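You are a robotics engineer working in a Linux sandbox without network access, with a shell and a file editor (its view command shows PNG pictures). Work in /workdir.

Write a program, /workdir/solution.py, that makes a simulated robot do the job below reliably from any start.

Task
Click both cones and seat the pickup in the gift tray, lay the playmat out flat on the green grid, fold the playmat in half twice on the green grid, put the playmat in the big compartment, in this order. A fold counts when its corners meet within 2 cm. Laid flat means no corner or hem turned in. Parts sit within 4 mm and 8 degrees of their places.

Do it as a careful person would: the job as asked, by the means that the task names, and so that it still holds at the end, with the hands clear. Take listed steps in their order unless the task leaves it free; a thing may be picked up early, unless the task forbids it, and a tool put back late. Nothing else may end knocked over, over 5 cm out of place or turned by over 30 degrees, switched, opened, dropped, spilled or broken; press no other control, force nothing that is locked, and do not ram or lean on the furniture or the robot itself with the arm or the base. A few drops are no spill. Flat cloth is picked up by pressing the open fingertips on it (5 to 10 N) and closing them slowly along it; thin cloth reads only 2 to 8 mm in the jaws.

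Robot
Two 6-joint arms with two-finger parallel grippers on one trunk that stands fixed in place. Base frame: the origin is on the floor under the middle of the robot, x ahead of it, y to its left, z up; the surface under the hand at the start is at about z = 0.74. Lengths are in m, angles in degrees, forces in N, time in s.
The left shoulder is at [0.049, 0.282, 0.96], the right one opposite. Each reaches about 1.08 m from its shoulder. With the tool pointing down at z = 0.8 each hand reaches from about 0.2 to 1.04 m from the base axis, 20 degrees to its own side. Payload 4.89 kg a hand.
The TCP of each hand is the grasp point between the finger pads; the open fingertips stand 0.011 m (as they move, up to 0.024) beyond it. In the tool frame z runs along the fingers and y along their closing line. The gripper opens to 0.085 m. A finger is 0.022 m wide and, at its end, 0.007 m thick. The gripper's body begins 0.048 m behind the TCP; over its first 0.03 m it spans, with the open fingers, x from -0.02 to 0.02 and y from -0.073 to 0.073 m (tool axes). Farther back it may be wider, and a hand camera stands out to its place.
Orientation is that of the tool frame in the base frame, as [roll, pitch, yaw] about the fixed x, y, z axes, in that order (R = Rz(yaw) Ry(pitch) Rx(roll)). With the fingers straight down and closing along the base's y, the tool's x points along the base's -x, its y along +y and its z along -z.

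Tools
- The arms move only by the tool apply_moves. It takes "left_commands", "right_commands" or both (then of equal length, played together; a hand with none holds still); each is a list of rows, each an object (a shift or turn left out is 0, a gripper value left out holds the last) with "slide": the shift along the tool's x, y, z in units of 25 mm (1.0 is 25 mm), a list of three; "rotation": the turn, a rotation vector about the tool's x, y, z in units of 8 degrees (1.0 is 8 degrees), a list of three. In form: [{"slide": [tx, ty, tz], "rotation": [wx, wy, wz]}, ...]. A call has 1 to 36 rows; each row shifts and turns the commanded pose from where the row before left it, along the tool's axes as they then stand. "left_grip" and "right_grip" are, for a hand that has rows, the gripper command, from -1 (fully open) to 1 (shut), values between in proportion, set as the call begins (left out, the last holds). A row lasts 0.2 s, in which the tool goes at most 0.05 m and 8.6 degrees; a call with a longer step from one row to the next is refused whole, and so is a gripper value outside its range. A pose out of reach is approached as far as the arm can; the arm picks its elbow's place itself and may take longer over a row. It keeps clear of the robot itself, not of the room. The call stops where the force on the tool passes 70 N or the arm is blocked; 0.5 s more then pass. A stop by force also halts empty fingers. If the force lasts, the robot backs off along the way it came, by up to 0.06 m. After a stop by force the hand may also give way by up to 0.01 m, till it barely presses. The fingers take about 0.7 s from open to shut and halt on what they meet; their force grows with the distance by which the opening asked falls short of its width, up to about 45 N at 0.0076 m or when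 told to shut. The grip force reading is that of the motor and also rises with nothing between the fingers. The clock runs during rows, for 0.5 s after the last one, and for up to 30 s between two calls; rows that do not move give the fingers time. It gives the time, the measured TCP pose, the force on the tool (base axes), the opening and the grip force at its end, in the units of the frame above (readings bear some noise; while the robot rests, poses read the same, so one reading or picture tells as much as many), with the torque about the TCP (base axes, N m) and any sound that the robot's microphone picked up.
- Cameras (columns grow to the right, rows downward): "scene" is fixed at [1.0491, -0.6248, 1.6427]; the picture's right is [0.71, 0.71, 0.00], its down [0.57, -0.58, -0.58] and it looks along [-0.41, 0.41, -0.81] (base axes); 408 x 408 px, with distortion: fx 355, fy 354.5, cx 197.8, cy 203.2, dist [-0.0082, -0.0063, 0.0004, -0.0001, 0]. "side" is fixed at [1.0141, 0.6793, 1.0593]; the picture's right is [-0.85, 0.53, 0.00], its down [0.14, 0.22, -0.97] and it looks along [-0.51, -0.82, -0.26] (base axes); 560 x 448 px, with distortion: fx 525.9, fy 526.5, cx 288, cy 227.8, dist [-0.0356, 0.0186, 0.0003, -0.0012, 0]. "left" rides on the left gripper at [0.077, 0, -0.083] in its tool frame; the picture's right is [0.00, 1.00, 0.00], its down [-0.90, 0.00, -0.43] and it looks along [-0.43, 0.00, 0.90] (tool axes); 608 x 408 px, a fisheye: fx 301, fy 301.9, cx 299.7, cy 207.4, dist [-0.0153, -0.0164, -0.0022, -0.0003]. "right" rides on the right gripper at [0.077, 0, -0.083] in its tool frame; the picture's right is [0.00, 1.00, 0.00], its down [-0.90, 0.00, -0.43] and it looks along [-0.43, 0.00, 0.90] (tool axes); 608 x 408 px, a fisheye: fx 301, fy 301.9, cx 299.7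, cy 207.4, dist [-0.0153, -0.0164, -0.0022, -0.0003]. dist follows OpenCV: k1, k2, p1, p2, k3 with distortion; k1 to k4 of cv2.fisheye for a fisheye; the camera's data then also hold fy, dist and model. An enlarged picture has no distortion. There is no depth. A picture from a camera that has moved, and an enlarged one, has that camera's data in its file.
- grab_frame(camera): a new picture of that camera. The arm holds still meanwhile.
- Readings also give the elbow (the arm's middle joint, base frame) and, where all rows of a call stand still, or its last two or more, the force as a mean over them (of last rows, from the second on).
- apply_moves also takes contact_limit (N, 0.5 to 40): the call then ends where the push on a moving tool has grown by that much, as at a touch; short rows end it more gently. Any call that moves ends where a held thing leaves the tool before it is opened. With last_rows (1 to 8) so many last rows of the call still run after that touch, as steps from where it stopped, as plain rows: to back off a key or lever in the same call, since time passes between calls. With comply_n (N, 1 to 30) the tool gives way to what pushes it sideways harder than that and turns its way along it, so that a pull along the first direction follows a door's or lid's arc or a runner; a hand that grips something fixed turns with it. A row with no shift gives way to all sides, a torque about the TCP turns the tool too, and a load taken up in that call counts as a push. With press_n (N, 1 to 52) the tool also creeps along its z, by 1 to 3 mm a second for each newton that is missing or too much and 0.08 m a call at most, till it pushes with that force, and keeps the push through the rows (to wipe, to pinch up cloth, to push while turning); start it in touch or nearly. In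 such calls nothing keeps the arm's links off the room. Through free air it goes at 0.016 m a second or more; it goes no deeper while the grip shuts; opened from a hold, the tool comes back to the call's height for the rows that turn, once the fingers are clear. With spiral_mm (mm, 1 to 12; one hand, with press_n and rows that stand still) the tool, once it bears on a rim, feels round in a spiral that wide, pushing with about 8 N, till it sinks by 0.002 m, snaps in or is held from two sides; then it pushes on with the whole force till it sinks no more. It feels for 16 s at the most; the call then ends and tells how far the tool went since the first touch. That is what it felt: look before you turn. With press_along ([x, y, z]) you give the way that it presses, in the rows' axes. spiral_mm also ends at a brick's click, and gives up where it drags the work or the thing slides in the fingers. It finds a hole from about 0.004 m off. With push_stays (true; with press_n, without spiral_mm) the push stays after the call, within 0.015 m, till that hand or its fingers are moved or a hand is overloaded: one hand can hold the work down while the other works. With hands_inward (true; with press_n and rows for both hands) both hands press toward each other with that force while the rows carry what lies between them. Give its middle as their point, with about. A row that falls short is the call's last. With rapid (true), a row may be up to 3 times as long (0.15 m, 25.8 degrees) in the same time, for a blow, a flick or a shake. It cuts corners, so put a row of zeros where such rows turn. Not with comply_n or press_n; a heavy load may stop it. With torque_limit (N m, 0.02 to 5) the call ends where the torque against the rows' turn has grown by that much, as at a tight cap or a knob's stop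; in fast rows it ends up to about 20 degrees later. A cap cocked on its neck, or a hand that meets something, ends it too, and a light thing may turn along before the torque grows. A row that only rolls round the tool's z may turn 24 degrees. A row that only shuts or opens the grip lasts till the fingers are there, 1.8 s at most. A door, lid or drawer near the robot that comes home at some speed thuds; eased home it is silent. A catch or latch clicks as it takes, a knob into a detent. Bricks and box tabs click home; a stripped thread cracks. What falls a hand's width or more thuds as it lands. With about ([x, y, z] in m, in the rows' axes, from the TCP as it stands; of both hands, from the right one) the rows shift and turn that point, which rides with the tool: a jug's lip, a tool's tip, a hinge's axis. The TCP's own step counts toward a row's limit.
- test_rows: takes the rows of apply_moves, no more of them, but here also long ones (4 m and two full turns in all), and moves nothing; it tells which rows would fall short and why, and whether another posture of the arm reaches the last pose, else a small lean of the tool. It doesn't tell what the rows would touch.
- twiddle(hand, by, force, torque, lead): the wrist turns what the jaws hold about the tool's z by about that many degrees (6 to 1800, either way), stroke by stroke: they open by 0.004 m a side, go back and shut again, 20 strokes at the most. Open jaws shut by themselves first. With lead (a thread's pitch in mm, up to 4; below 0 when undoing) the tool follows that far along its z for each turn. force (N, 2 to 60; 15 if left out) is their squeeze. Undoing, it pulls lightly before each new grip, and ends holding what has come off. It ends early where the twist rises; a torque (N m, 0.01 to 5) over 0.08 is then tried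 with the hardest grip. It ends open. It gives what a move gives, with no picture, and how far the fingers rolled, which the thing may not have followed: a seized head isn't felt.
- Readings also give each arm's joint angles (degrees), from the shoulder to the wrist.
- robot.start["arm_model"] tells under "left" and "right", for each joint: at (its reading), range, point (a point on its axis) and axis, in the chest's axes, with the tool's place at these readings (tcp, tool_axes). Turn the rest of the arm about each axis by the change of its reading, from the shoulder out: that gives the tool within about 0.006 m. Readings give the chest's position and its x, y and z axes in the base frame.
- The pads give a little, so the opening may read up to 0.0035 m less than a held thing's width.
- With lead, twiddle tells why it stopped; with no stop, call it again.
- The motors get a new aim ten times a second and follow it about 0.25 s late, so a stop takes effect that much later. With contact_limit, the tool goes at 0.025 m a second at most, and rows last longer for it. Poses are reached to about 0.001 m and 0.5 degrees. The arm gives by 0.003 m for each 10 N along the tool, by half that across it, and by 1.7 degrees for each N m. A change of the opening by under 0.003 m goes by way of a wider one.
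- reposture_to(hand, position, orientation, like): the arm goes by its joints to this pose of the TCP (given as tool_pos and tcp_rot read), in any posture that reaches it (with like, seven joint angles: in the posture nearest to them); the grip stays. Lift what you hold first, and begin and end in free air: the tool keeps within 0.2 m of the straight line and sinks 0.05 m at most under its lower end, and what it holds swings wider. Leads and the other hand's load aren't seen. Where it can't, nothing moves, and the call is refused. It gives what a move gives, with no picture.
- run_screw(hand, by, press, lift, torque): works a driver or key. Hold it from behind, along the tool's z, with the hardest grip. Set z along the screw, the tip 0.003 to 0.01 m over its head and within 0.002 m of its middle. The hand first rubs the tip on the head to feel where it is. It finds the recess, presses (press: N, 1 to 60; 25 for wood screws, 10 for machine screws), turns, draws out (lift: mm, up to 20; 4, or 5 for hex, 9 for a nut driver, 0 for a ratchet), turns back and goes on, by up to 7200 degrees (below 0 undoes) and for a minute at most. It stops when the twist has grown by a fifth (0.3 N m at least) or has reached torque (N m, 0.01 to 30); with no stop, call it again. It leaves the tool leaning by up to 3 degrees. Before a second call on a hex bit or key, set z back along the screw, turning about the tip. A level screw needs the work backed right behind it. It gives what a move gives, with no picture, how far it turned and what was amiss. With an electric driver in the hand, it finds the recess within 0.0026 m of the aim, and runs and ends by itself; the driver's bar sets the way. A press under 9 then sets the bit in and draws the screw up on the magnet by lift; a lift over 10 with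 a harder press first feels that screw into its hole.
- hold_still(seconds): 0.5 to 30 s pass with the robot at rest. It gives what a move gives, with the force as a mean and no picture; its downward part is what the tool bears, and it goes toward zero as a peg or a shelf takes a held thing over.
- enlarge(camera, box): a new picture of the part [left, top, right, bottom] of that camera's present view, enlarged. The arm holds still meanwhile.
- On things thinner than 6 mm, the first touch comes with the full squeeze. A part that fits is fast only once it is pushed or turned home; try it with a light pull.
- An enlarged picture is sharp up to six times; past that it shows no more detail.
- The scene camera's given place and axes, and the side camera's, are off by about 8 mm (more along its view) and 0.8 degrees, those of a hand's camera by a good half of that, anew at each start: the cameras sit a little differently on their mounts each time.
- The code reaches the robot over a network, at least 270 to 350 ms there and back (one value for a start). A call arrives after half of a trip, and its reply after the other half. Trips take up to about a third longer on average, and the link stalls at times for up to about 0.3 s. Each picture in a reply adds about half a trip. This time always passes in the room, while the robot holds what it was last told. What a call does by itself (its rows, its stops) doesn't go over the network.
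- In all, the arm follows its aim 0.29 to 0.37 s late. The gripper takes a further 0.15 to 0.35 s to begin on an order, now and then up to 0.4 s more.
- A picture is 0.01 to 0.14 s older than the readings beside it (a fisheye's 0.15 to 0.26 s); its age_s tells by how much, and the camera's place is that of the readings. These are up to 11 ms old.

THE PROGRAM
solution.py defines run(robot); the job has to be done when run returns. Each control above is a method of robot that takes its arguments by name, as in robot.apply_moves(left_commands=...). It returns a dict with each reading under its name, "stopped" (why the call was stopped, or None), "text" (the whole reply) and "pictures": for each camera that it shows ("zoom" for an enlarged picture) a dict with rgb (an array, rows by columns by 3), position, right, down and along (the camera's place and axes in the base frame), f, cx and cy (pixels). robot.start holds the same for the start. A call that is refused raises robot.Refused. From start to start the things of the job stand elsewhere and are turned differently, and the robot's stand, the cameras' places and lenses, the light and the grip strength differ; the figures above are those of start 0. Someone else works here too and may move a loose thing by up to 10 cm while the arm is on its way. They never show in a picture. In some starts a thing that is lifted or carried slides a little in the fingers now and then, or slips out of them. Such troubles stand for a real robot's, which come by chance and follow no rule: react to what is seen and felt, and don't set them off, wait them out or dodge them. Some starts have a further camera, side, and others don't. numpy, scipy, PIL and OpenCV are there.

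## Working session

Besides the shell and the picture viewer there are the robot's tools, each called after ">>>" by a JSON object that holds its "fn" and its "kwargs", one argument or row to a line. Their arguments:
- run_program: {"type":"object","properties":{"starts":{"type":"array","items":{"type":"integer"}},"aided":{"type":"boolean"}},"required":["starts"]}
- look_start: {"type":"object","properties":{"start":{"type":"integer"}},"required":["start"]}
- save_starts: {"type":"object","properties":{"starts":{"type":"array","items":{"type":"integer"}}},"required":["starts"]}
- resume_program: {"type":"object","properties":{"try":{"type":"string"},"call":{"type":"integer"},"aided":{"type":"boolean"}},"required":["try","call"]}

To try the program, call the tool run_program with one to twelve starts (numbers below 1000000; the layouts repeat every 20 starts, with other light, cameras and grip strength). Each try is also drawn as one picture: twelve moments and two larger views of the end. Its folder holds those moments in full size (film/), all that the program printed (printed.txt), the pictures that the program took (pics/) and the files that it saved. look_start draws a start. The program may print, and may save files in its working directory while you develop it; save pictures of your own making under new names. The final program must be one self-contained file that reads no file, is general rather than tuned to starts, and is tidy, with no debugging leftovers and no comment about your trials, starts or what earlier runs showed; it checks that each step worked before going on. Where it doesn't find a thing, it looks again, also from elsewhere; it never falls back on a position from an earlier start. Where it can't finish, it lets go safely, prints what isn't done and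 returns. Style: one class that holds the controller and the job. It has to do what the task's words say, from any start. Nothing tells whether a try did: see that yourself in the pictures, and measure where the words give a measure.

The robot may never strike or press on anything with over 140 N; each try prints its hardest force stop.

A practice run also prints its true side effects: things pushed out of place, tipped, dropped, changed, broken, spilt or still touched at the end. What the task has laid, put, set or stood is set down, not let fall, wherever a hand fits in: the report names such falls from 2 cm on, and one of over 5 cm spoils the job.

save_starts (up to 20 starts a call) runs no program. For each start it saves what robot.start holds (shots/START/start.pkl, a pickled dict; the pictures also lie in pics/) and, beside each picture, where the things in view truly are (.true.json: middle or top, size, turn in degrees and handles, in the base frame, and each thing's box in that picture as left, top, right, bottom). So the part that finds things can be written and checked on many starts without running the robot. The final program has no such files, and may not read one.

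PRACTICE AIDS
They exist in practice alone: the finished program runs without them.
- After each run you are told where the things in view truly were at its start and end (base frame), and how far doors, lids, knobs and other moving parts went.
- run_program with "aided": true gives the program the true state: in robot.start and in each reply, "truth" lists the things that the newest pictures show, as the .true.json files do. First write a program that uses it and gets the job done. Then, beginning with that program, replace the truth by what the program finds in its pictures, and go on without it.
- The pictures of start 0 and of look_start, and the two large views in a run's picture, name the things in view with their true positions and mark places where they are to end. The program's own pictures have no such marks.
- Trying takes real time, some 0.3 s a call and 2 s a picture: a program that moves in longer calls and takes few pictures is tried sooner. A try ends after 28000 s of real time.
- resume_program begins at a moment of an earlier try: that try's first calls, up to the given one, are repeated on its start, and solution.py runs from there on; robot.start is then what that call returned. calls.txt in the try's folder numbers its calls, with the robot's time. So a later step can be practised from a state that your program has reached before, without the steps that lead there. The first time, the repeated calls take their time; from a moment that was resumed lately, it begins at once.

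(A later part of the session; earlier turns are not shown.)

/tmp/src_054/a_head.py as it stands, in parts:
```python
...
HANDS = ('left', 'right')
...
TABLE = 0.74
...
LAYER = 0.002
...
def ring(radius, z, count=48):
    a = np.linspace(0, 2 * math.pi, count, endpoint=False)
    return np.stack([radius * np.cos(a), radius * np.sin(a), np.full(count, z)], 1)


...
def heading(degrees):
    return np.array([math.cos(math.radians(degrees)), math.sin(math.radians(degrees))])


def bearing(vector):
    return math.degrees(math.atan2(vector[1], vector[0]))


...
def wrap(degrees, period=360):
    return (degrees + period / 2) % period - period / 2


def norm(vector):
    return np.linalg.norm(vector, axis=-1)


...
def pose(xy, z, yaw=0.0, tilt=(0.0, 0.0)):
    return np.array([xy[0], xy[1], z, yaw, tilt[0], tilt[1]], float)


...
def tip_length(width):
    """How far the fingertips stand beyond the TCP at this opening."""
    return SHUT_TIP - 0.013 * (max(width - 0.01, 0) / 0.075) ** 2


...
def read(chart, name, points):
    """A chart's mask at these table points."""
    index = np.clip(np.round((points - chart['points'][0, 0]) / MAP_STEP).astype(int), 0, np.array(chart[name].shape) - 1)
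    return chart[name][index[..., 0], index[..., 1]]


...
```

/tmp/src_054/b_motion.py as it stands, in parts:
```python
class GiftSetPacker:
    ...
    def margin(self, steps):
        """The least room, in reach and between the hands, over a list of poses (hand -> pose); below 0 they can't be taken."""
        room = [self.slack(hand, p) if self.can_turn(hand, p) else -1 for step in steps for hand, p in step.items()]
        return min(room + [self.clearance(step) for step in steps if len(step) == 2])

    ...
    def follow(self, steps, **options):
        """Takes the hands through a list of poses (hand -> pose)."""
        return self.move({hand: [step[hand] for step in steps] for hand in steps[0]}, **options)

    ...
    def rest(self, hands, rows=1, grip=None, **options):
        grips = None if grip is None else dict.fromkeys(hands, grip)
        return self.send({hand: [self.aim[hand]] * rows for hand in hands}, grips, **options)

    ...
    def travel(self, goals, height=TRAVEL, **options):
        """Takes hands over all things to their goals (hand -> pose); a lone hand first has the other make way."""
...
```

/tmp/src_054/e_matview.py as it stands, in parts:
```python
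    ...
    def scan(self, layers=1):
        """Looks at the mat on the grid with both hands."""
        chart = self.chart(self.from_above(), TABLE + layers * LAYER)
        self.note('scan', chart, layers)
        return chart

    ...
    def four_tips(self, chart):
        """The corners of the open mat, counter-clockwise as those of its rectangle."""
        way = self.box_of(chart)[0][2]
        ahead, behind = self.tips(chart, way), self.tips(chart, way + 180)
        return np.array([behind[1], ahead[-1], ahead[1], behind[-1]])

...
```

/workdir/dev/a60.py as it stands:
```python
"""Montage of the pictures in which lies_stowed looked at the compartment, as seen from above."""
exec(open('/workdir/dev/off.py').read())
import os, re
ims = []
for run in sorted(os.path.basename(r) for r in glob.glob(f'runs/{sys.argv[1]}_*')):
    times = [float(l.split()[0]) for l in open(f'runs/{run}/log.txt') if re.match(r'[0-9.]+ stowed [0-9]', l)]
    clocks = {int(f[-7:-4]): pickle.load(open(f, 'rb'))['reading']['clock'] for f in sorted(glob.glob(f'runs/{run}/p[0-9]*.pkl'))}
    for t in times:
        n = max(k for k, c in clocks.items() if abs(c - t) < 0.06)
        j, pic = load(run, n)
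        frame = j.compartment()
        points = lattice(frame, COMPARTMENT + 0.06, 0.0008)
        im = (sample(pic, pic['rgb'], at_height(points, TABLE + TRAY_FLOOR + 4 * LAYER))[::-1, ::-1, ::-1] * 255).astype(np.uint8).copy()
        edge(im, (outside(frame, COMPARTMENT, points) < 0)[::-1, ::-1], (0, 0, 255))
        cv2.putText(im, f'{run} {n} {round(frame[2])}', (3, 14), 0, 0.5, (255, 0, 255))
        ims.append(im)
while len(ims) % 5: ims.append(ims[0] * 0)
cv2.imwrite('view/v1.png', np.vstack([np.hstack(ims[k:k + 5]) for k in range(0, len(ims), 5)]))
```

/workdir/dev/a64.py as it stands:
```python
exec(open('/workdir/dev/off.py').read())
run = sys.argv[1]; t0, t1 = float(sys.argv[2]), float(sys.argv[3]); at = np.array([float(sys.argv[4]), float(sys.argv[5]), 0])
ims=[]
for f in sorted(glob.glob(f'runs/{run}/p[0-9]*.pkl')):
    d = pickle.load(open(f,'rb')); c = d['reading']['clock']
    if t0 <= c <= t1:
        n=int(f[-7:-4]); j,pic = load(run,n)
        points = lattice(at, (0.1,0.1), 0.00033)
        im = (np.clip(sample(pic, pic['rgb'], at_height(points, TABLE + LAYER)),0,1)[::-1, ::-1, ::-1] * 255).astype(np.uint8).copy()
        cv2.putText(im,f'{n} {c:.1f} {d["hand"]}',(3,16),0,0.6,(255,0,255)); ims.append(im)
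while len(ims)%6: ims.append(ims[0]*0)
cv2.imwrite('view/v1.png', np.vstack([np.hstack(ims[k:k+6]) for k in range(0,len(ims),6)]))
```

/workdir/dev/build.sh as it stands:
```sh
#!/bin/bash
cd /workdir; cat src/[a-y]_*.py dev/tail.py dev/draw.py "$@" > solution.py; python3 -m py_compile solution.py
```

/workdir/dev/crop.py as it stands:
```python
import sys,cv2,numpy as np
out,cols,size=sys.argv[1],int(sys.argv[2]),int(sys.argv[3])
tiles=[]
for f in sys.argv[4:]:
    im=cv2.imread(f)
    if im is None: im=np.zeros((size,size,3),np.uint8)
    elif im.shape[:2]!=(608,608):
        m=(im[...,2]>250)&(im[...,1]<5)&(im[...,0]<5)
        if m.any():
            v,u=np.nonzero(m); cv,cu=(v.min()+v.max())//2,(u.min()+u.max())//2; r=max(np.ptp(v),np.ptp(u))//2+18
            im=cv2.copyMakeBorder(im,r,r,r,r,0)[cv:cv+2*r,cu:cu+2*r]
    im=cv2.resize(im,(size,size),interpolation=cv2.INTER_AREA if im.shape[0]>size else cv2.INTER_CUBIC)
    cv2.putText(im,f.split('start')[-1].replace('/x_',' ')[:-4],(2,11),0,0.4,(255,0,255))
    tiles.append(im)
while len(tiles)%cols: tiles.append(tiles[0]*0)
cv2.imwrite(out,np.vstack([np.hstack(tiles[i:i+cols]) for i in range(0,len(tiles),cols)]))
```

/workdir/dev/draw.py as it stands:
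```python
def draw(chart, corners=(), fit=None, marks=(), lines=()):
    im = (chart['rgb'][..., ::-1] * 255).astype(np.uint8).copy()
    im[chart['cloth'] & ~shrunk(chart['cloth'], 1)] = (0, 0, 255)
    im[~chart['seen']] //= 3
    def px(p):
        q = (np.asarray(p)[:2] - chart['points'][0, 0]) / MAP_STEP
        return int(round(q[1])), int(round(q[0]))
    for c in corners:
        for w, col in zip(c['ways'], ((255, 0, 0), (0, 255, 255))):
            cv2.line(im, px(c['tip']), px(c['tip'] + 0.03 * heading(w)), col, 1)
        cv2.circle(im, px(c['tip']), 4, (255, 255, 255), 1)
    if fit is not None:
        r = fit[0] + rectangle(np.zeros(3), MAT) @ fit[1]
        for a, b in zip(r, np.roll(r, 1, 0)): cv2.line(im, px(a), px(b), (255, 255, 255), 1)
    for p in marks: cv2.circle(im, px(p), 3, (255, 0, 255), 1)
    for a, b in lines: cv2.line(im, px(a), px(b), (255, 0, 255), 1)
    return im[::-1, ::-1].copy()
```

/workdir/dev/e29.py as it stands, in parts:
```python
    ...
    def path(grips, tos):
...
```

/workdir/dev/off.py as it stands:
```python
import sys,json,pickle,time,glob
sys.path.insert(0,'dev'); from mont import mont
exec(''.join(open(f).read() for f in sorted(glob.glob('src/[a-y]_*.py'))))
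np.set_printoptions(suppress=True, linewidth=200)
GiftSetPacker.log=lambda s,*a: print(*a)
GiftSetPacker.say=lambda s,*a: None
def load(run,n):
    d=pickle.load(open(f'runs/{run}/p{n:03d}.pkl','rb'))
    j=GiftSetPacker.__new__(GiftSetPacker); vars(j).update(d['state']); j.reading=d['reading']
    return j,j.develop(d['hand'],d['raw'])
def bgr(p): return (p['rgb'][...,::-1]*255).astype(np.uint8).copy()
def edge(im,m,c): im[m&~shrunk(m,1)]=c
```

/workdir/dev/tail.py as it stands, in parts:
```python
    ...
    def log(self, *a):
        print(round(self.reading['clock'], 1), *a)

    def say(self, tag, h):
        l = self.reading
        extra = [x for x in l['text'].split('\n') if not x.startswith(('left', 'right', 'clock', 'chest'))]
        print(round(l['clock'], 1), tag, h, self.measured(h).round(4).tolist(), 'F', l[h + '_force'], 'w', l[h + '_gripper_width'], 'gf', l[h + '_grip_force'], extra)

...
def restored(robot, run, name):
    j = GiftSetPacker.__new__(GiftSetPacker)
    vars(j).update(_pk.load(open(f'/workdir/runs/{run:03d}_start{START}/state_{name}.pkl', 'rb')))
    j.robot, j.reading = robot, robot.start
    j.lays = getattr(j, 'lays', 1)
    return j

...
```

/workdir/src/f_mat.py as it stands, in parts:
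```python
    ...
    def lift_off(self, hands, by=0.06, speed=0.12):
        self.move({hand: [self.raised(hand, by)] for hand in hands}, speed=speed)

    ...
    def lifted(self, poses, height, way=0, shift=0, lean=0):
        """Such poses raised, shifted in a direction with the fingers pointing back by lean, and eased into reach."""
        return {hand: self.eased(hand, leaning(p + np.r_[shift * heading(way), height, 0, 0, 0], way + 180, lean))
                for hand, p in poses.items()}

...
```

```bash
cd /workdir && cat dev/tail.py; cat dev/mkstate.py; grep -n "STATE" runs/054_start219/log.txt runs/054_start220/log.txt runs/054_start218/log.txt| cut -c1-120 | grep -v "scan"; cat dev/final.py
```

```text
    # ---- dev only
    def log(self, *a):
        print(round(self.reading['clock'], 1), *a)

    def say(self, tag, h):
        l = self.reading
        extra = [x for x in l['text'].split('\n') if not x.startswith(('left', 'right', 'clock', 'chest'))]
        print(round(l['clock'], 1), tag, h, self.measured(h).round(4).tolist(), 'F', l[h + '_force'], 'w', l[h + '_gripper_width'], 'gf', l[h + '_grip_force'], extra)

    def peek(self, tag, near=None):
        _peeks[0] += 1
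        if PEEK and near:
            _peeks[0] -= 1
            c = closeup(self, tag, self.fingertips(near) * [1, 1, 0] + [0, -0.04, TABLE + 0.02], 60 if 'side' in CAMS else 40, 'side' if 'side' in CAMS else 'scene')
            if c is not None: print(round(self.reading['clock'], 1), tag, (c - [0, 0, TABLE]).round(3).tolist())
        elif PEEK and 'side' in CAMS:
            c = snap(self, f'{_peeks[0]:02d}_{tag}', 'side', [110, 90, 430, 410])
        elif PEEK:
            c = snap(self, f'{_peeks[0]:02d}_{tag}', 'scene', [80, 70, 330, 320])
        else:
            return True
        if c is not None: print('     gaps', gaps(c))
        return True

    def ear_shot(self, tip):
        c = closeup(self, 'ear', at_height(tip, TABLE), 20, 'side' if 'side' in CAMS else 'scene') if PEEK else None
        if c is not None: truth(self, 'ear')

    def jaw_shots(self, tag, hands):
        for h in hands if PEEK else ():
            _peeks[0] += 1
            pic = self.zoom(h, self.fingertips(h), 0.055)
            cv2.imwrite(f'x_{_peeks[0]:02d}_{tag}_{h}.png', (pic['rgb'][..., ::-1] * 255).astype(np.uint8))

    def mark(self, name):
        _marks[name] = _marks.get(name, -1) + 1
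        if name != 'scan': truth(self, name)
        save_state(self, name + (str(_marks[name]) if _marks[name] else ''))

    def note(self, tag, chart, layers=0):
        _peeks[0] += 1
        c = truth(self, tag)
        if chart is None: return
        if layers == 1:
            frame, size = self.box_of(chart)
            self.log('flatness', frame.round(3), size.round(3), round(chart['cloth'].sum() * MAP_STEP ** 2 / MAT.prod(), 3), read(chart, 'border', self.four_tips(chart)).round(3),
                     read(chart, 'border', chart['rim']).min().round(3), outside(self.grid, GRID, chart['rim']).max().round(3), self.lies_open(chart), self.lies_flat(chart))
            self.mark('scan')
        im = draw(chart, self.mat_corners(chart) if layers == 1 else (), None, ())
        if c is not None:
            for k, p in enumerate(c):
                q = (p[:2] - chart['points'][0, 0]) / MAP_STEP
                at = (int(im.shape[1] - 1 - round(q[1])), int(im.shape[0] - 1 - round(q[0])))
                cv2.circle(im, at, 2, (0, 0, 0), -1); cv2.putText(im, 'ABCD'[k], (at[0] + 5, at[1]), 0, 0.4, (0, 0, 0))
        cv2.imwrite(f'x_{_peeks[0]:02d}_{tag}{layers}.png', im[50:-50, 50:-50])

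_peeks = [0]
_marks = {}
PEEK = True
CAMS = ['side']
import pickle as _pk
np.set_printoptions(suppress=True, linewidth=200)
_dev = GiftSetPacker.develop
_count = [0]
def _develop(self, hand, raw):
    _count[0] += 1
    _pk.dump({'hand': hand, 'raw': raw, 'reading': {k: v for k, v in self.reading.items() if k != 'pictures'},
              'state': {k: v for k, v in vars(self).items() if k not in ('robot', 'reading', 'first')}}, open(f'p{_count[0]:03d}.pkl', 'wb'))
    self.pic_no = _count[0]
    return _dev(self, hand, raw)
GiftSetPacker.develop = _develop

_truth = {}
class _Spy:
    def __init__(self, robot):
        self._r = robot
        self.start, self.Refused = robot.start, robot.Refused
        self.n = 0
    def __getattr__(self, name):
        f = getattr(self._r, name)
        def call(**kw):
            r = f(**kw)
            self.n += 1
            for t in r.get('truth') or []:
                _truth[t['name']] = t
            return r
        return call

def truth(j, tag=''):
    t = _truth.get('playmat')
    if t:
        print(round(j.reading['clock'], 1), 'call', j.robot.n, 'pic', _count[0], tag, 'TRUE', ((np.array(t['own_corners']) - [0, 0, TABLE]) * 1000).round().astype(int).tolist(), t.get('lies_open'))
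        return np.array(t['own_corners'])

def snap(j, name, cam='side', box=None):
    rep = j.robot.grab_frame(camera=cam) if box is None else j.robot.enlarge(camera=cam, box=box)
    cv2.imwrite(f'x_{name}.png', rep['pictures'][cam if box is None else 'zoom']['rgb'][..., ::-1])
    return truth(j, name)

def gaps(c):
    return {a + b: round(float(norm(c['ABCD'.index(a)] - c['ABCD'.index(b)])) * 1000) for a, b in itertools.combinations('ABCD', 2)}

import os as _os, time as _time
def save_state(j, name):
    _pk.dump({k: v for k, v in vars(j).items() if k not in ('robot', 'reading', 'room')}, open(f'state_{name}.pkl', 'wb'))
    print('STATE', name, 'call', j.robot.n, 'clock', j.reading['clock'], 'wall', round(_time.time() - _t0))
_t0 = _time.time()
import sys as _sys, traceback as _tb
RUN, START = [int(x) for x in _os.path.basename(_os.getcwd()).split('_start')] if '_start' in _os.getcwd() else (0, 0)
def logged(f):
    def run(robot):
        out, _sys.stdout = _sys.stdout, open('log.txt', 'w', buffering=1)
        try:
            f(_Spy(robot))
        except Exception:
            _tb.print_exc(file=_sys.stdout); print('EXC', _tb.format_exc().splitlines()[-1], file=out)
        print('wall', round(_time.time() - _t0), _time.ctime())
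        _sys.stdout = out
    return run
def restored(robot, run, name):
    j = GiftSetPacker.__new__(GiftSetPacker)
    vars(j).update(_pk.load(open(f'/workdir/runs/{run:03d}_start{START}/state_{name}.pkl', 'rb')))
    j.robot, j.reading = robot, robot.start
    j.lays = getattr(j, 'lays', 1)
    return j

def closeup(j, name, point, half=45, cam='side'):
    c = CAM0[cam]
    d = np.asarray(point, float) - c['position']
    u, v = c['cx'] + c['f'] * (d @ c['right']) / (d @ c['along']), c['cy'] + c['f'] * (d @ c['down']) / (d @ c['along'])
    h, w = c['rgb'].shape[:2]
    u, v = np.clip(u, half, w - half), np.clip(v, half, h - half)
    _peeks[0] += 1
    rep = j.robot.enlarge(camera=cam, box=[int(u - half), int(v - half), int(u + half), int(v + half)])
    cv2.imwrite(f'x_{_peeks[0]:02d}_{name}.png', rep['pictures']['zoom']['rgb'][..., ::-1])
    return np.array(_truth['playmat']['own_corners']) if 'playmat' in _truth else None
CAM0 = {}
def fingertips(j, h):
    p = j.measured(h)
    return p[:3] + attitude(p).apply([0, 0, tip_length(j.width(h))])
# usage: mkstate.py  -> writes dev/states.py with the small state of given runs (keyed by start)
import sys,pickle,base64,json,glob
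exec(open('dev/off.py').read())
out={}
for run in sys.argv[1:]:
    st=pickle.load(open(f'runs/{run}/state.pkl','rb'))
    s={k:st[k] for k in ('mount','gain','base','grid','tray')}
    if 'camera' in st: s['camera']=st['camera']
    else:
        s['camera']={}
        for h in HANDS:
            pic=st['first'][h]; p=st['start_pose'][h]; back=attitude(p).inv()
            s['camera'][h]={'given_position': back.apply(pic['given_position'] - p[:3]),'given_axes': back.as_matrix() @ pic['given_axes'], 'size': np.array(pic['rgb'].shape[1::-1]), **{key: pic[key] for key in ('focus', 'centre', 'dist')}}
    for k in ('mat_tray','room'):
        if k in st and k!='room': s[k]=st[k]
    out[int(run.split('start')[1])]=s
open('dev/states.py','w').write('import base64 as _b64\nSTATES=_pk.loads(_b64.b64decode(%r))\n'%base64.b64encode(pickle.dumps(out)).decode()+'''
def resumed(robot, start):
    j = GiftSetPacker.__new__(GiftSetPacker)
    j.robot, j.reading = robot, robot.start
    vars(j).update(STATES[start])
    j.aim = {h: j.measured(h) for h in HANDS}
    j.loose = {}
    return j
''')
runs/054_start219/log.txt:84:STATE flat call 177 clock 362.6 wall 525
runs/054_start219/log.txt:88:STATE fold1 call 196 clock 414.3 wall 652
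runs/054_start219/log.txt:106:STATE fold2 call 244 clock 506.5 wall 810
runs/054_start219/log.txt:112:STATE twisted call 262 clock 552.1 wall 912
runs/054_start219/log.txt:116:STATE stowed call 280 clock 600.8 wall 1009
runs/054_start220/log.txt:61:STATE flat call 132 clock 261.6 wall 410
runs/054_start220/log.txt:65:STATE fold1 call 151 clock 310.1 wall 546
runs/054_start220/log.txt:79:STATE fold2 call 190 clock 384.8 wall 710
runs/054_start220/log.txt:85:STATE twisted call 208 clock 428.3 wall 768
runs/054_start220/log.txt:89:STATE stowed call 226 clock 476.6 wall 916
runs/054_start220/log.txt:189:STATE flat1 call 426 clock 920.4 wall 1765
runs/054_start220/log.txt:193:STATE fold11 call 445 clock 960.5 wall 1837
runs/054_start220/log.txt:211:STATE fold21 call 493 clock 1049.9 wall 2057
runs/054_start220/log.txt:217:STATE twisted1 call 511 clock 1093.6 wall 2139
runs/054_start220/log.txt:221:STATE stowed1 call 529 clock 1142.5 wall 2361
runs/054_start218/log.txt:92:STATE flat call 175 clock 352.5 wall 554
runs/054_start218/log.txt:96:STATE fold1 call 194 clock 396.5 wall 657
runs/054_start218/log.txt:110:STATE fold2 call 236 clock 473.1 wall 833
runs/054_start218/log.txt:116:STATE twisted call 254 clock 517.9 wall 907
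runs/054_start218/log.txt:120:STATE stowed call 272 clock 568.4 wall 1022
"""Builds the tidy solution from src: drops all dev lines."""
import glob, re, sys, py_compile
text = ''.join(open(f).read() for f in sorted(glob.glob('/workdir/src/[a-z]_*.py')))
dev = re.compile(r'\bself\.(log|say|peek|note|mark|ear_shot|jaw_shots)\(')
out = ''.join(l for l in text.splitlines(True) if not dev.search(l))
path = sys.argv[1] if len(sys.argv) > 1 else '/workdir/solution.py'
open(path, 'w').write(out)
py_compile.compile(path, doraise=True)
print(path, len(out.splitlines()), 'lines')
```

```bash
cd /workdir && cat > dev/e46.py <<'EOF'
PEEK = False
def treat(j, chart, opening, end, force, rows, shut=None):
    tips = j.four_tips(chart)
    tip = tips[read(chart, 'border', tips).argmin()] if not hasattr(j, 'bad') else tips[norm(tips - j.bad).argmin()]
    j.bad = tip
    border = float(read(chart, 'border', tip))
    out, options = bearing(tip - tips.mean(0)), []
    true_tip = tip + (0.059 - border) * heading(out)
    for hand, yaw in itertools.product(HANDS, wrap(out + 90, 180) + np.array([0, -180, 180])):
        steps = [j.lifted({hand: pose(true_tip, TABLE + tip_length(opening), yaw)}, height, out, end + shift)
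                 for shift, height in ((-0.04, 0.04), (-0.04, 0.01), (-0.015, 0.0055), (0, 0.003))]
        options.append(((j.margin(steps) < 0, norm(steps[-1][hand][4:]), norm(tip - j.base[hand][:2]) + abs(yaw) / 1000), steps))
    steps = min(options, key=lambda option: option[0])[1]
    j.log('treat', tip.round(3), border, opening, end, force, rows, shut)
    j.travel(steps[0], TABLE + 0.1, grips=dict.fromkeys(steps[0], opening))
    j.follow(steps[1:], speed=0.07)
    j.rest(steps[0], rows, press_n=force)
    for h in steps[0]: j.say('pressed', h)
    if shut is not None:
        j.rest(steps[0], 8, grip=shut, press_n=force)
        for h in steps[0]: j.say('shut', h)
        j.rest(steps[0], 2, grip=opening, press_n=force)
    j.lift_off(steps[0])
    return j.scan()

@logged
def run(robot):
    j = restored(robot, 54, 'flat')
    chart = j.scan()
    chart = treat(j, chart, 0.006, -0.002, 5, 2)
    chart = treat(j, chart, 0.006, -0.006, 14, 20)
    chart = treat(j, chart, 0.02, -0.014, 6, 2, 0.012)
    j.robot.hold_still(seconds=15)
    chart = j.scan()
EOF
dev/build.sh dev/e46.py
```

```text
(no output)
```

>>> {"fn": "resume_program", "kwargs": {
  "try": "054_start219",
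  "call": 177,
  "aided": true
}}

```text
start 219: the program ran to its end; ended at 454 s after 33 calls; force stops 0; side effects: none; picture: runs/055_start219/film.png
truly, at the start (base frame, m): gift tray middle [0.73, -0.485, 0.76], turned -173.0 degrees; mini pickup middle [0.669, 0.293, 0.757], turned -96.0 degrees; traffic cone middle [0.67, 0.211, 0.764], turned -77.0 degrees; traffic cone middle [0.578, 0.063, 0.76], turned -94.0 degrees; playmat middle [0.887, 0.205, 0.76], its own corners [[0.864, 0.32, 0.745], [0.802, 0.153, 0.746], [0.91, 0.088, 0.778], [0.982, 0.264, 0.745]], 29% lying open; green grid top [0.7, -0.09, 0.74], turned 90.0 degrees; big compartment top [0.734, -0.523, 0.744], turned -173.0 degrees; toy tray middle [0.673, 0.295, 0.746], turned -80.0 degrees; yellow plug middle [0.545, 0.477, 0.746], turned 0.0 degrees; red plug middle [0.645, 0.482, 0.746], turned 0.0 degrees; black plug middle [0.595, 0.525, 0.746], turned 0.0 degrees; green plug middle [0.695, 0.507, 0.746], turned 0.0 degrees; mat tray middle [0.887, 0.208, 0.757], turned -116.0 degrees
truly, at the end (base frame, m): gift tray middle [0.729, -0.485, 0.76], turned -173.0 degrees; mini pickup middle [0.715, -0.372, 0.775], turned -173.0 degrees; traffic cone middle [0.638, -0.381, 0.79], turned -78.0 degrees; traffic cone middle [0.793, -0.362, 0.79], turned -94.0 degrees; playmat middle [0.646, -0.105, 0.742], its own corners [[0.818, 0.05, 0.741], [0.469, 0.03, 0.757], [0.486, -0.256, 0.746], [0.831, -0.24, 0.741]], 96% lying open; green grid top [0.7, -0.09, 0.74], turned 90.0 degrees; big compartment top [0.734, -0.523, 0.744], turned -173.0 degrees; toy tray middle [0.673, 0.295, 0.746], turned -80.0 degrees; mat tray middle [0.887, 0.208, 0.757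], turned -116.0 degrees
truly, parts that move: supply switch turns from -12 (shut) to 12 (open) degrees: -12 at the start, -12 to -12 on the way, -12 at the end
```

```bash
cd /workdir; grep -v STATE runs/055_start219/log.txt | cut -c1-220; python3 dev/crop.py view/v2.png 5 360 runs/055_start219/x_*.png
```

```text
365.5 call 3 pic 2 scan TRUE [[867, 13, 1], [515, -5, 16], [535, -293, 6], [879, -278, 1]] 0.96
365.5 flatness [ 0.693 -0.141  2.068] [0.358 0.301] 0.953 [0.059 0.059 0.066 0.053] 0.022 -0.021 True True
365.5 treat [ 0.515 -0.004] 0.05290169943749474 0.006 -0.002 5 2 None
379.6 pressed right [0.5128, -0.0012, 0.7657, 53.1, -0.06, -0.08] F [-0.4, 0.3, 4.9] w 0.0056 gf 0.1 []
385.5 call 11 pic 4 scan TRUE [[852, 24, 1], [501, 7, 16], [520, -282, 6], [864, -266, 1]] 0.96
385.5 flatness [ 0.679 -0.128  2.068] [0.357 0.301] 0.954 [0.059 0.058 0.063 0.052] 0.022 -0.007 True True
385.5 treat [0.5   0.008] 0.05244366510251645 0.006 -0.006 14 20 None
401.4 pressed left [0.503, 0.0079, 0.7655, 52.9997, -0.1007, -0.2998] F [-1.4, -0.9, 14.2] w 0.007 gf 0.0 []
406.7 call 19 pic 6 scan TRUE [[843, 31, 1], [492, 15, 16], [512, -275, 6], [855, -259, 1]] 0.97
406.7 flatness [ 0.67  -0.121  2.075] [0.357 0.302] 0.955 [0.059 0.058 0.065 0.053] 0.022 0.002 True True
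406.7 treat [0.49  0.015] 0.05297320787662612 0.02 -0.014 6 2 0.012
419.0 pressed left [0.4959, 0.0106, 0.7654, 53.5998, 0.1016, -0.1992] F [2.1, -1.9, 6.7] w 0.02 gf 0.2 []
426.4 shut left [0.4952, 0.0114, 0.7659, 53.5998, -0.0382, -0.2203] F [-0.9, -0.5, 5.2] w 0.0103 gf 0.0 []
433.5 call 29 pic 8 scan TRUE [[818, 50, 1], [469, 30, 17], [486, -256, 6], [831, -240, 1]] 0.96
433.5 flatness [ 0.645 -0.103  1.606] [0.36  0.299] 0.955 [0.059 0.058 0.063 0.056] 0.022 0.026 True False
453.0 call 33 pic 10 scan TRUE [[818, 50, 1], [469, 30, 17], [486, -256, 6], [831, -240, 1]] 0.96
453.0 flatness [ 0.645 -0.103  1.606] [0.36  0.299] 0.955 [0.06  0.058 0.063 0.056] 0.022 0.026 True False
wall 611 Wed Dec 23 06:23:06 2026
```

View /workdir/view/v2.png

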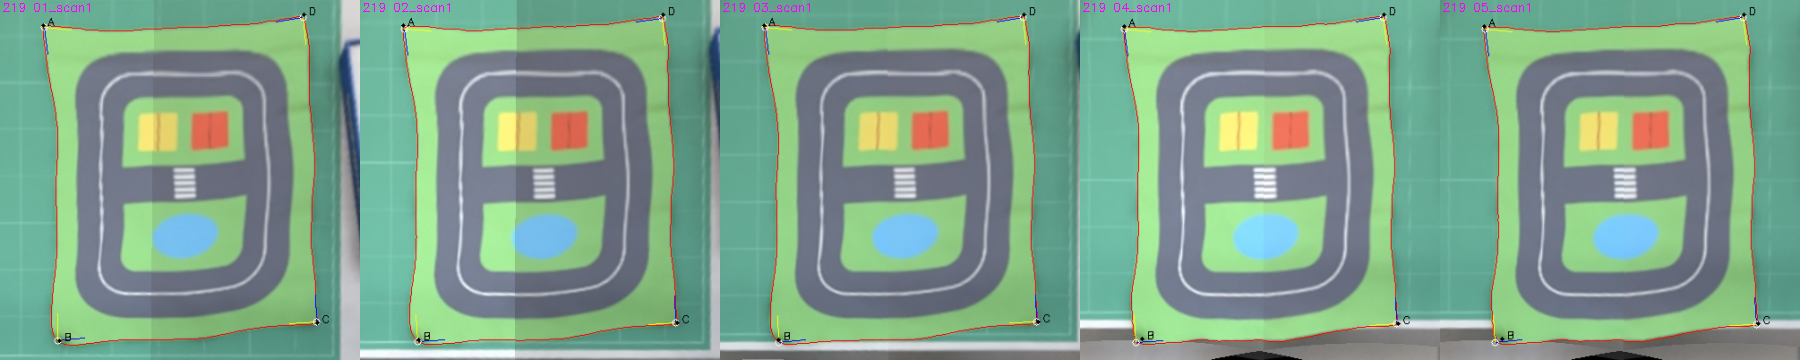

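```bash
cd /workdir && sed -i 's/for shift, height in ((-0.04, 0.04), (-0.04, 0.01), (-0.015, 0.0055), (0, 0.003))\]/for shift, height in ((-0.006, 0.04), (-0.006, 0.018), (0, 0.003))]/; s/j.follow(steps\[1:\], speed=0.07)/j.follow(steps[1:], speed=0.05, settle=1)/' dev/e46.py && python3 - <<'EOF'
s=open('/workdir/dev/e46.py').read()
s=s[:s.index("    chart = treat(j, chart, 0.006, -0.002")]+'''    chart = treat(j, chart, 0.004, -0.004, 5, 2)
    chart = treat(j, chart, 0.004, -0.004, 14, 20)
    chart = treat(j, chart, 0.024, -0.017, 6, 2, 0.014)
    chart = treat(j, chart, 0.024, -0.017, 6, 2, 0.008)
'''
open('/workdir/dev/e46.py','w').write(s)
EOF
dev/build.sh dev/e46.py
```

```text
(no output)
```

>>> {"fn": "resume_program", "kwargs": {
  "try": "054_start219",
  "call": 177,
  "aided": true
}}

```text
start 219: the program ran to its end; ended at 457 s after 39 calls; force stops 0; side effects: none; picture: runs/056_start219/film.png
truly, at the start (base frame, m): gift tray middle [0.73, -0.485, 0.76], turned -173.0 degrees; mini pickup middle [0.669, 0.293, 0.757], turned -96.0 degrees; traffic cone middle [0.67, 0.211, 0.764], turned -77.0 degrees; traffic cone middle [0.578, 0.063, 0.76], turned -94.0 degrees; playmat middle [0.887, 0.205, 0.76], its own corners [[0.864, 0.32, 0.745], [0.802, 0.153, 0.746], [0.91, 0.088, 0.778], [0.982, 0.264, 0.745]], 29% lying open; green grid top [0.7, -0.09, 0.74], turned 90.0 degrees; big compartment top [0.734, -0.523, 0.744], turned -173.0 degrees; toy tray middle [0.673, 0.295, 0.746], turned -80.0 degrees; yellow plug middle [0.545, 0.477, 0.746], turned 0.0 degrees; red plug middle [0.645, 0.482, 0.746], turned 0.0 degrees; black plug middle [0.595, 0.525, 0.746], turned 0.0 degrees; green plug middle [0.695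, 0.507, 0.746], turned 0.0 degrees; mat tray middle [0.887, 0.208, 0.757], turned -116.0 degrees
truly, at the end (base frame, m): gift tray middle [0.729, -0.485, 0.76], turned -173.0 degrees; mini pickup middle [0.715, -0.372, 0.775], turned -173.0 degrees; traffic cone middle [0.638, -0.381, 0.79], turned -78.0 degrees; traffic cone middle [0.793, -0.362, 0.79], turned -94.0 degrees; playmat middle [0.685, -0.135, 0.742], its own corners [[0.857, 0.02, 0.741], [0.506, 0.003, 0.743], [0.526, -0.286, 0.746], [0.869, -0.27, 0.741]], 97% lying open; green grid top [0.7, -0.09, 0.74], turned 90.0 degrees; big compartment top [0.734, -0.523, 0.744], turned -173.0 degrees; toy tray middle [0.673, 0.295, 0.746], turned -80.0 degrees; mat tray middle [0.887, 0.208, 0.757], turned -116.0 degrees
```

```bash
cd /workdir; grep -v STATE runs/056_start219/log.txt | cut -c1-220; python3 dev/a64.py 056_start219 0 1000 0.53 -0.02
```

```text
365.5 call 3 pic 2 scan TRUE [[867, 13, 1], [515, -5, 16], [535, -293, 6], [879, -278, 1]] 0.96
365.5 flatness [ 0.693 -0.141  2.068] [0.358 0.301] 0.953 [0.059 0.059 0.065 0.053] 0.022 -0.021 True True
365.5 treat [ 0.514 -0.004] 0.05297320787662612 0.004 -0.004 5 2 None
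378.7 pressed right [0.5135, -0.0037, 0.7655, 53.5998, 0.1016, -0.1992] F [-0.2, -0.8, 5.3] w 0.0037 gf 0.3 []
384.7 call 11 pic 4 scan TRUE [[867, 13, 1], [516, -6, 14], [535, -293, 6], [879, -278, 1]] 0.96
384.7 flatness [ 0.693 -0.141  2.25 ] [0.357 0.302] 0.955 [0.059 0.058 0.065 0.052] 0.022 -0.021 True True
384.7 treat [ 0.515 -0.003] 0.05231726674375732 0.004 -0.004 14 20 None
401.4 pressed right [0.5121, -0.0013, 0.7653, 52.8, 0.0797, -0.0605] F [0.4, -1.5, 14.5] w 0.0034 gf 0.0 []
407.3 call 19 pic 6 scan TRUE [[867, 13, 1], [516, -6, 15], [535, -293, 6], [879, -278, 1]] 0.96
407.3 flatness [ 0.693 -0.14   2.258] [0.357 0.303] 0.954 [0.059 0.058 0.063 0.052] 0.022 -0.021 True True
407.3 treat [ 0.515 -0.004] 0.05217245689653489 0.024 -0.017 6 2 0.014
420.3 pressed right [0.523, -0.0096, 0.7652, 53.3, -0.0598, -0.0802] F [1.9, -0.5, 5.7] w 0.0248 gf 0.8 []
423.5 shut right [0.5226, -0.0096, 0.7656, 53.3, 0.0598, 0.0802] F [-0.8, -1.4, 6.4] w 0.0125 gf 1.3 []
431.2 call 29 pic 8 scan TRUE [[863, 16, 1], [510, 0, 6], [531, -290, 6], [875, -275, 1]] 0.96
431.2 flatness [ 0.69  -0.138  1.992] [0.356 0.3  ] 0.952 [0.059 0.058 0.064 0.054] 0.022 -0.019 True True
431.2 treat [ 0.511 -0.   ] 0.05385068161420758 0.024 -0.017 6 2 0.008
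444.3 pressed right [0.5219, -0.0073, 0.7654, 53.1002, 0.2001, 0.0999] F [1.6, -1.4, 4.9] w 0.0248 gf 0.7 []
448.0 shut right [0.5216, -0.0062, 0.7656, 52.9997, -0.0394, 0.2801] F [-1.6, -0.3, 6.5] w 0.0069 gf 0.0 []
455.8 call 39 pic 10 scan TRUE [[857, 20, 1], [506, 3, 3], [526, -286, 6], [869, -270, 1]] 0.97
455.8 flatness [ 0.686 -0.134  1.559] [0.357 0.298] 0.95 [0.059 0.059 0.064 0.053] 0.022 -0.016 True True
wall 124 Wed Dec 23 06:26:35 2026
```

View /workdir/view/v1.png

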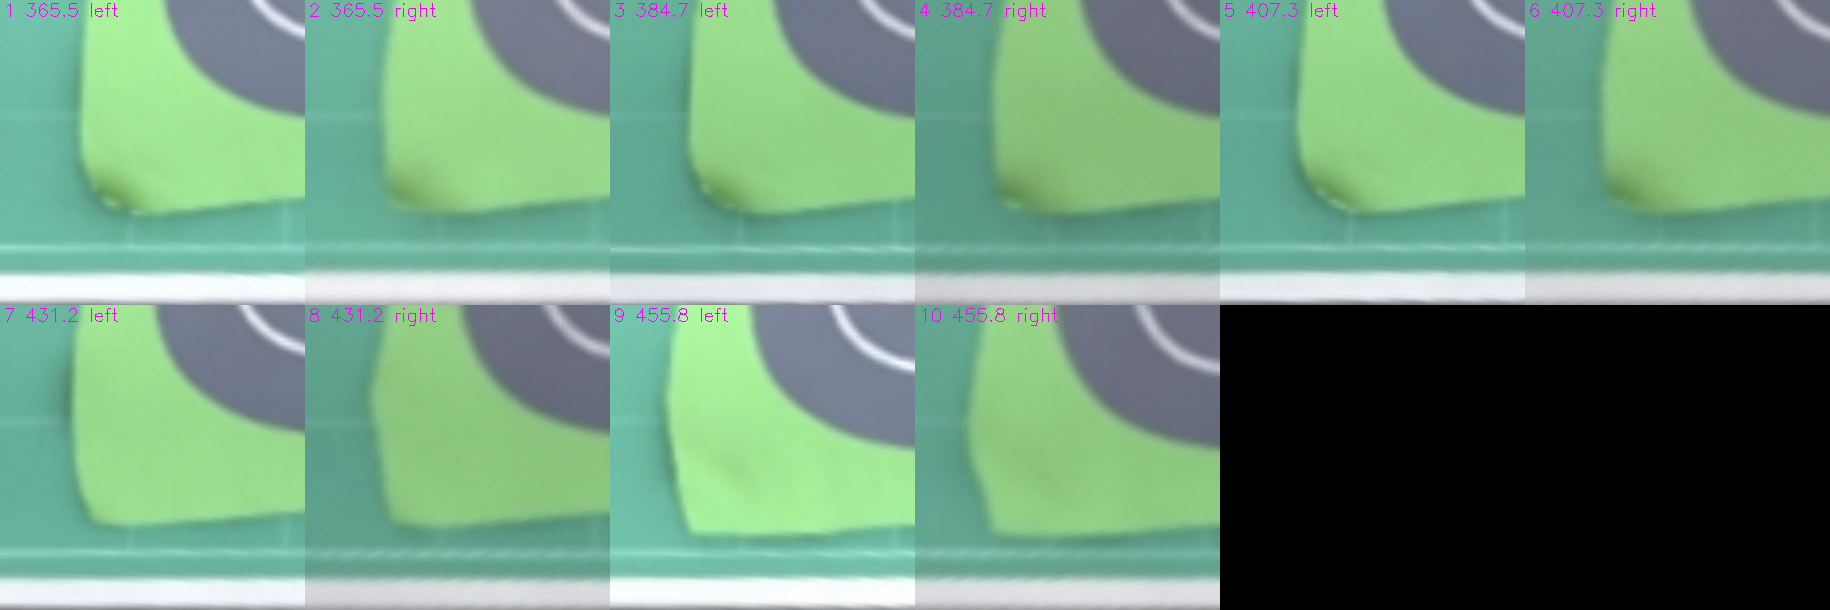

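```bash
cd /workdir && cat > dev/a66.py <<'EOF'
exec(open('/workdir/dev/off.py').read())
import os, re
for run in sorted(os.path.basename(r) for pat in sys.argv[1:] for r in glob.glob(f'runs/{pat}_*')):
    lines = open(f'runs/{run}/log.txt').read().splitlines()
    times = [(float(l.split()[0]), l.split()[1]) for l in lines if re.match(r'[0-9.]+ (fold plan|smooth)', l) or (run[:3] == '056' and 'flatness' in l)]
    files = sorted(glob.glob(f'runs/{run}/p[0-9]*.pkl'))
    clocks = {int(f[-7:-4]): pickle.load(open(f, 'rb'))['reading']['clock'] for f in files}
    for t, what in times:
        ns = [k for k, c in clocks.items() if abs(c - t) < 0.06]
        if len(ns) != 2: continue
        loaded = [load(run, n) for n in ns]
        j = loaded[-1][0]
        chart = j.chart([p for _, p in loaded], TABLE + LAYER)
        tips = j.four_tips(chart)
        print(run, t, what, (read(chart, 'border', tips) * 1000).round(1), *[(360 * read(chart, 'cloth', tips[:, None] + ring(r, 0, 120)[:, :2]).mean(1)).round() for r in (0.008, 0.012)], flush=True)
EOF
python3 dev/a66.py 052 054 056; python3 dev/a60.py 052; grep -H -E "stowed [0-9]" runs/052_*/log.txt | cut -c1-120; grep -n "def read" -A8 src/a_head.py
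```

```text
052_start200 266.2 fold [58.5 55.4 63.5 58.5] [120. 129. 120. 129.] [117. 117. 108. 111.]
052_start201 282.2 fold [59.9 58.2 62.8 57.8] [123. 129. 120. 129.] [114. 117. 105. 114.]
052_start202 262.6 fold [58.7 57.3 62.8 57.1] [114. 129. 132. 132.] [111. 114. 111. 117.]
052_start202 812.3 fold [57.1 64.2 59.4 59.2] [123. 108. 132. 138.] [117. 105. 117. 120.]
052_start203 294.6 smooth [59.3 55.8 59.7 36.8] [123. 123. 123. 132.] [111. 111. 111. 123.]
052_start203 448.4 smooth [57.9 57.8 59.9 33.7] [132. 123. 132. 126.] [117. 111. 111. 120.]
052_start203 587.6 smooth [58.8 56.6 64.9 34.1] [126. 135. 117. 132.] [111. 123. 102. 126.]
052_start203 745.5 smooth [58.8 56.4 64.9 34.7] [123. 132. 108. 123.] [114. 120. 102. 123.]
052_start203 859.9 smooth [60.  57.6 64.2 51.5] [117. 132. 114. 159.] [111. 120.  99. 156.]
052_start203 909.3 fold [59.2 57.6 62.9 56.4] [123. 129. 114. 132.] [114. 120. 105. 129.]
052_start204 284.0 fold [60.  56.9 63.5 59.2] [111. 123. 114. 123.] [108. 114. 105. 117.]
052_start205 296.4 fold [59.2 58.1 63.5 57.8] [123. 129. 126. 129.] [111. 114. 105. 117.]
052_start206 255.5 fold [58.1 59.  62.8 56.4] [123. 123. 123. 132.] [114. 117. 111. 123.]
052_start207 275.2 fold [58.5 56.5 63.5 58.5] [120. 129. 123. 126.] [111. 111. 108. 117.]
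052_start208 372.8 smooth [56.9 60.5 65.6 49. ] [123. 126. 114. 153.] [108. 111. 108. 150.]
052_start208 426.2 fold [58.  59.8 64.6 49.3] [123. 129. 114. 153.] [114. 111. 105. 135.]
052_start209 266.3 fold [60.7 56.4 57.2 57.4] [123. 123. 129. 123.] [108. 114. 105. 114.]
052_start210 257.4 fold [59.2 56.4 59.2 58.5] [123. 132. 129. 123.] [111. 120. 114. 114.]
052_start211 293.6 fold [60.6 59.3 64.2 59.2] [117. 129. 138. 126.] [108. 111. 117. 111.]
052_start211 668.0 fold [60.6 60.1 64.9 60.6] [138. 123. 111. 123.] [123. 120.  96. 111.]
054_start212 262.5 fold [60.  58.6 64.9 58.5] [126. 123. 123. 123.] [111. 117. 102. 114.]
054_start213 252.1 fold [58.  56.8 63.5 56.7] [129. 132. 108. 132.] [117. 117. 102. 117.]
054_start214 325.9 fold [59.9 58.4 62.9 58.5] [123. 123. 114. 126.] [117. 111. 105. 111.]
054_start215 281.7 fold [59.2 60.  60.3 57. ] [117. 132. 114. 123.] [108. 114.  99. 111.]
054_start216 279.0 fold [57.8 58.  65.6 57.8] [126. 132. 132. 123.] [111. 117. 123. 117.]
054_start217 261.6 fold [61.4 57.8 62.1 57.8] [117. 129. 123. 132.] [108. 114. 111. 117.]
054_start218 299.6 smooth [59.7 58.5 63.  51.6] [114. 123. 132. 156.] [114. 114. 123. 141.]
054_start218 352.5 fold [57.4 59.2 63.3 55. ] [135. 132. 138. 141.] [120. 117. 120. 126.]
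054_start219 343.5 smooth [60.3 58.4 64.2 50. ] [117. 123. 123. 153.] [108. 108. 111. 150.]
054_start219 362.6 fold [59.3 58.2 64.2 52.9] [126. 129. 120. 162.] [108. 117. 111. 144.]
054_start220 261.6 fold [57.8 57.8 63.5 58.5] [123. 129. 123. 126.] [111. 117. 108. 111.]
054_start220 920.4 fold [56.8 55.8 57.2 57.1] [123. 129. 144. 129.] [117. 111. 126. 120.]
054_start221 269.7 fold [59.2 59.4 64.2 59.2] [117. 123. 129. 129.] [108. 117. 111. 114.]
054_start222 265.6 fold [58.  58.  62.9 57.8] [123. 132. 129. 129.] [114. 117. 111. 117.]
054_start223 328.9 fold [59.9 59.  64.2 58.5] [123. 129. 123. 129.] [111. 123. 114. 123.]
056_start219 365.5 flatness [59.5 58.6 64.9 53. ] [108. 132. 123. 159.] [108. 114. 105. 147.]
056_start219 384.7 flatness [59.2 57.8 64.9 52.3] [123. 123. 123. 159.] [105. 117. 114. 144.]
056_start219 407.3 flatness [59.4 58.4 63.5 52.2] [126. 123. 123. 162.] [108. 111. 111. 153.]
056_start219 431.2 flatness [59.2 57.6 63.5 53.9] [117. 132. 126. 138.] [105. 114. 114. 126.]
056_start219 455.8 flatness [59.3 59.2 64.2 52.9] [114. 117. 123. 129.] [105. 105. 111. 120.]
runs/052_start200/log.txt:474.4 stowed 3114 [0.154 0.179] -0.003
runs/052_start201/log.txt:494.3 stowed 3116 [0.155 0.181] -0.001
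runs/052_start202/log.txt:488.1 stowed 2022 [0.152 0.161] 0.001
runs/052_start202/log.txt:1027.1 stowed 3100 [0.171 0.19 ] -0.013
runs/052_start203/log.txt:1138.3 stowed 3025 [0.154 0.177] 0.001
runs/052_start204/log.txt:479.0 stowed 3064 [0.151 0.173] -0.001
runs/052_start205/log.txt:495.3 stowed 3000 [0.152 0.183] -0.007
runs/052_start206/log.txt:459.3 stowed 2944 [0.155 0.175] 0.004
runs/052_start207/log.txt:476.9 stowed 3127 [0.153 0.175] -0.001
runs/052_start208/log.txt:667.9 stowed 3038 [0.153 0.187] 0.009
runs/052_start209/log.txt:467.9 stowed 2996 [0.151 0.182] -0.005
runs/052_start210/log.txt:450.0 stowed 2874 [0.155 0.162] 0.003
runs/052_start211/log.txt:895.5 stowed 3193 [0.164 0.202] 0.001
277:def read(chart, name, points):
278-    """A chart's mask at these table points."""
279-    index = np.clip(np.round((points - chart['points'][0, 0]) / MAP_STEP).astype(int), 0, np.array(chart[name].shape) - 1)
280-    return chart[name][index[..., 0], index[..., 1]]
281-
282-
283-def rim_of(chart, mask):
284-    """The outline of a patch of a chart, counter-clockwise, as table points one map step apart."""
285-    rim = chart['points'][0, 0] + outline(mask)[:, ::-1] * MAP_STEP
```

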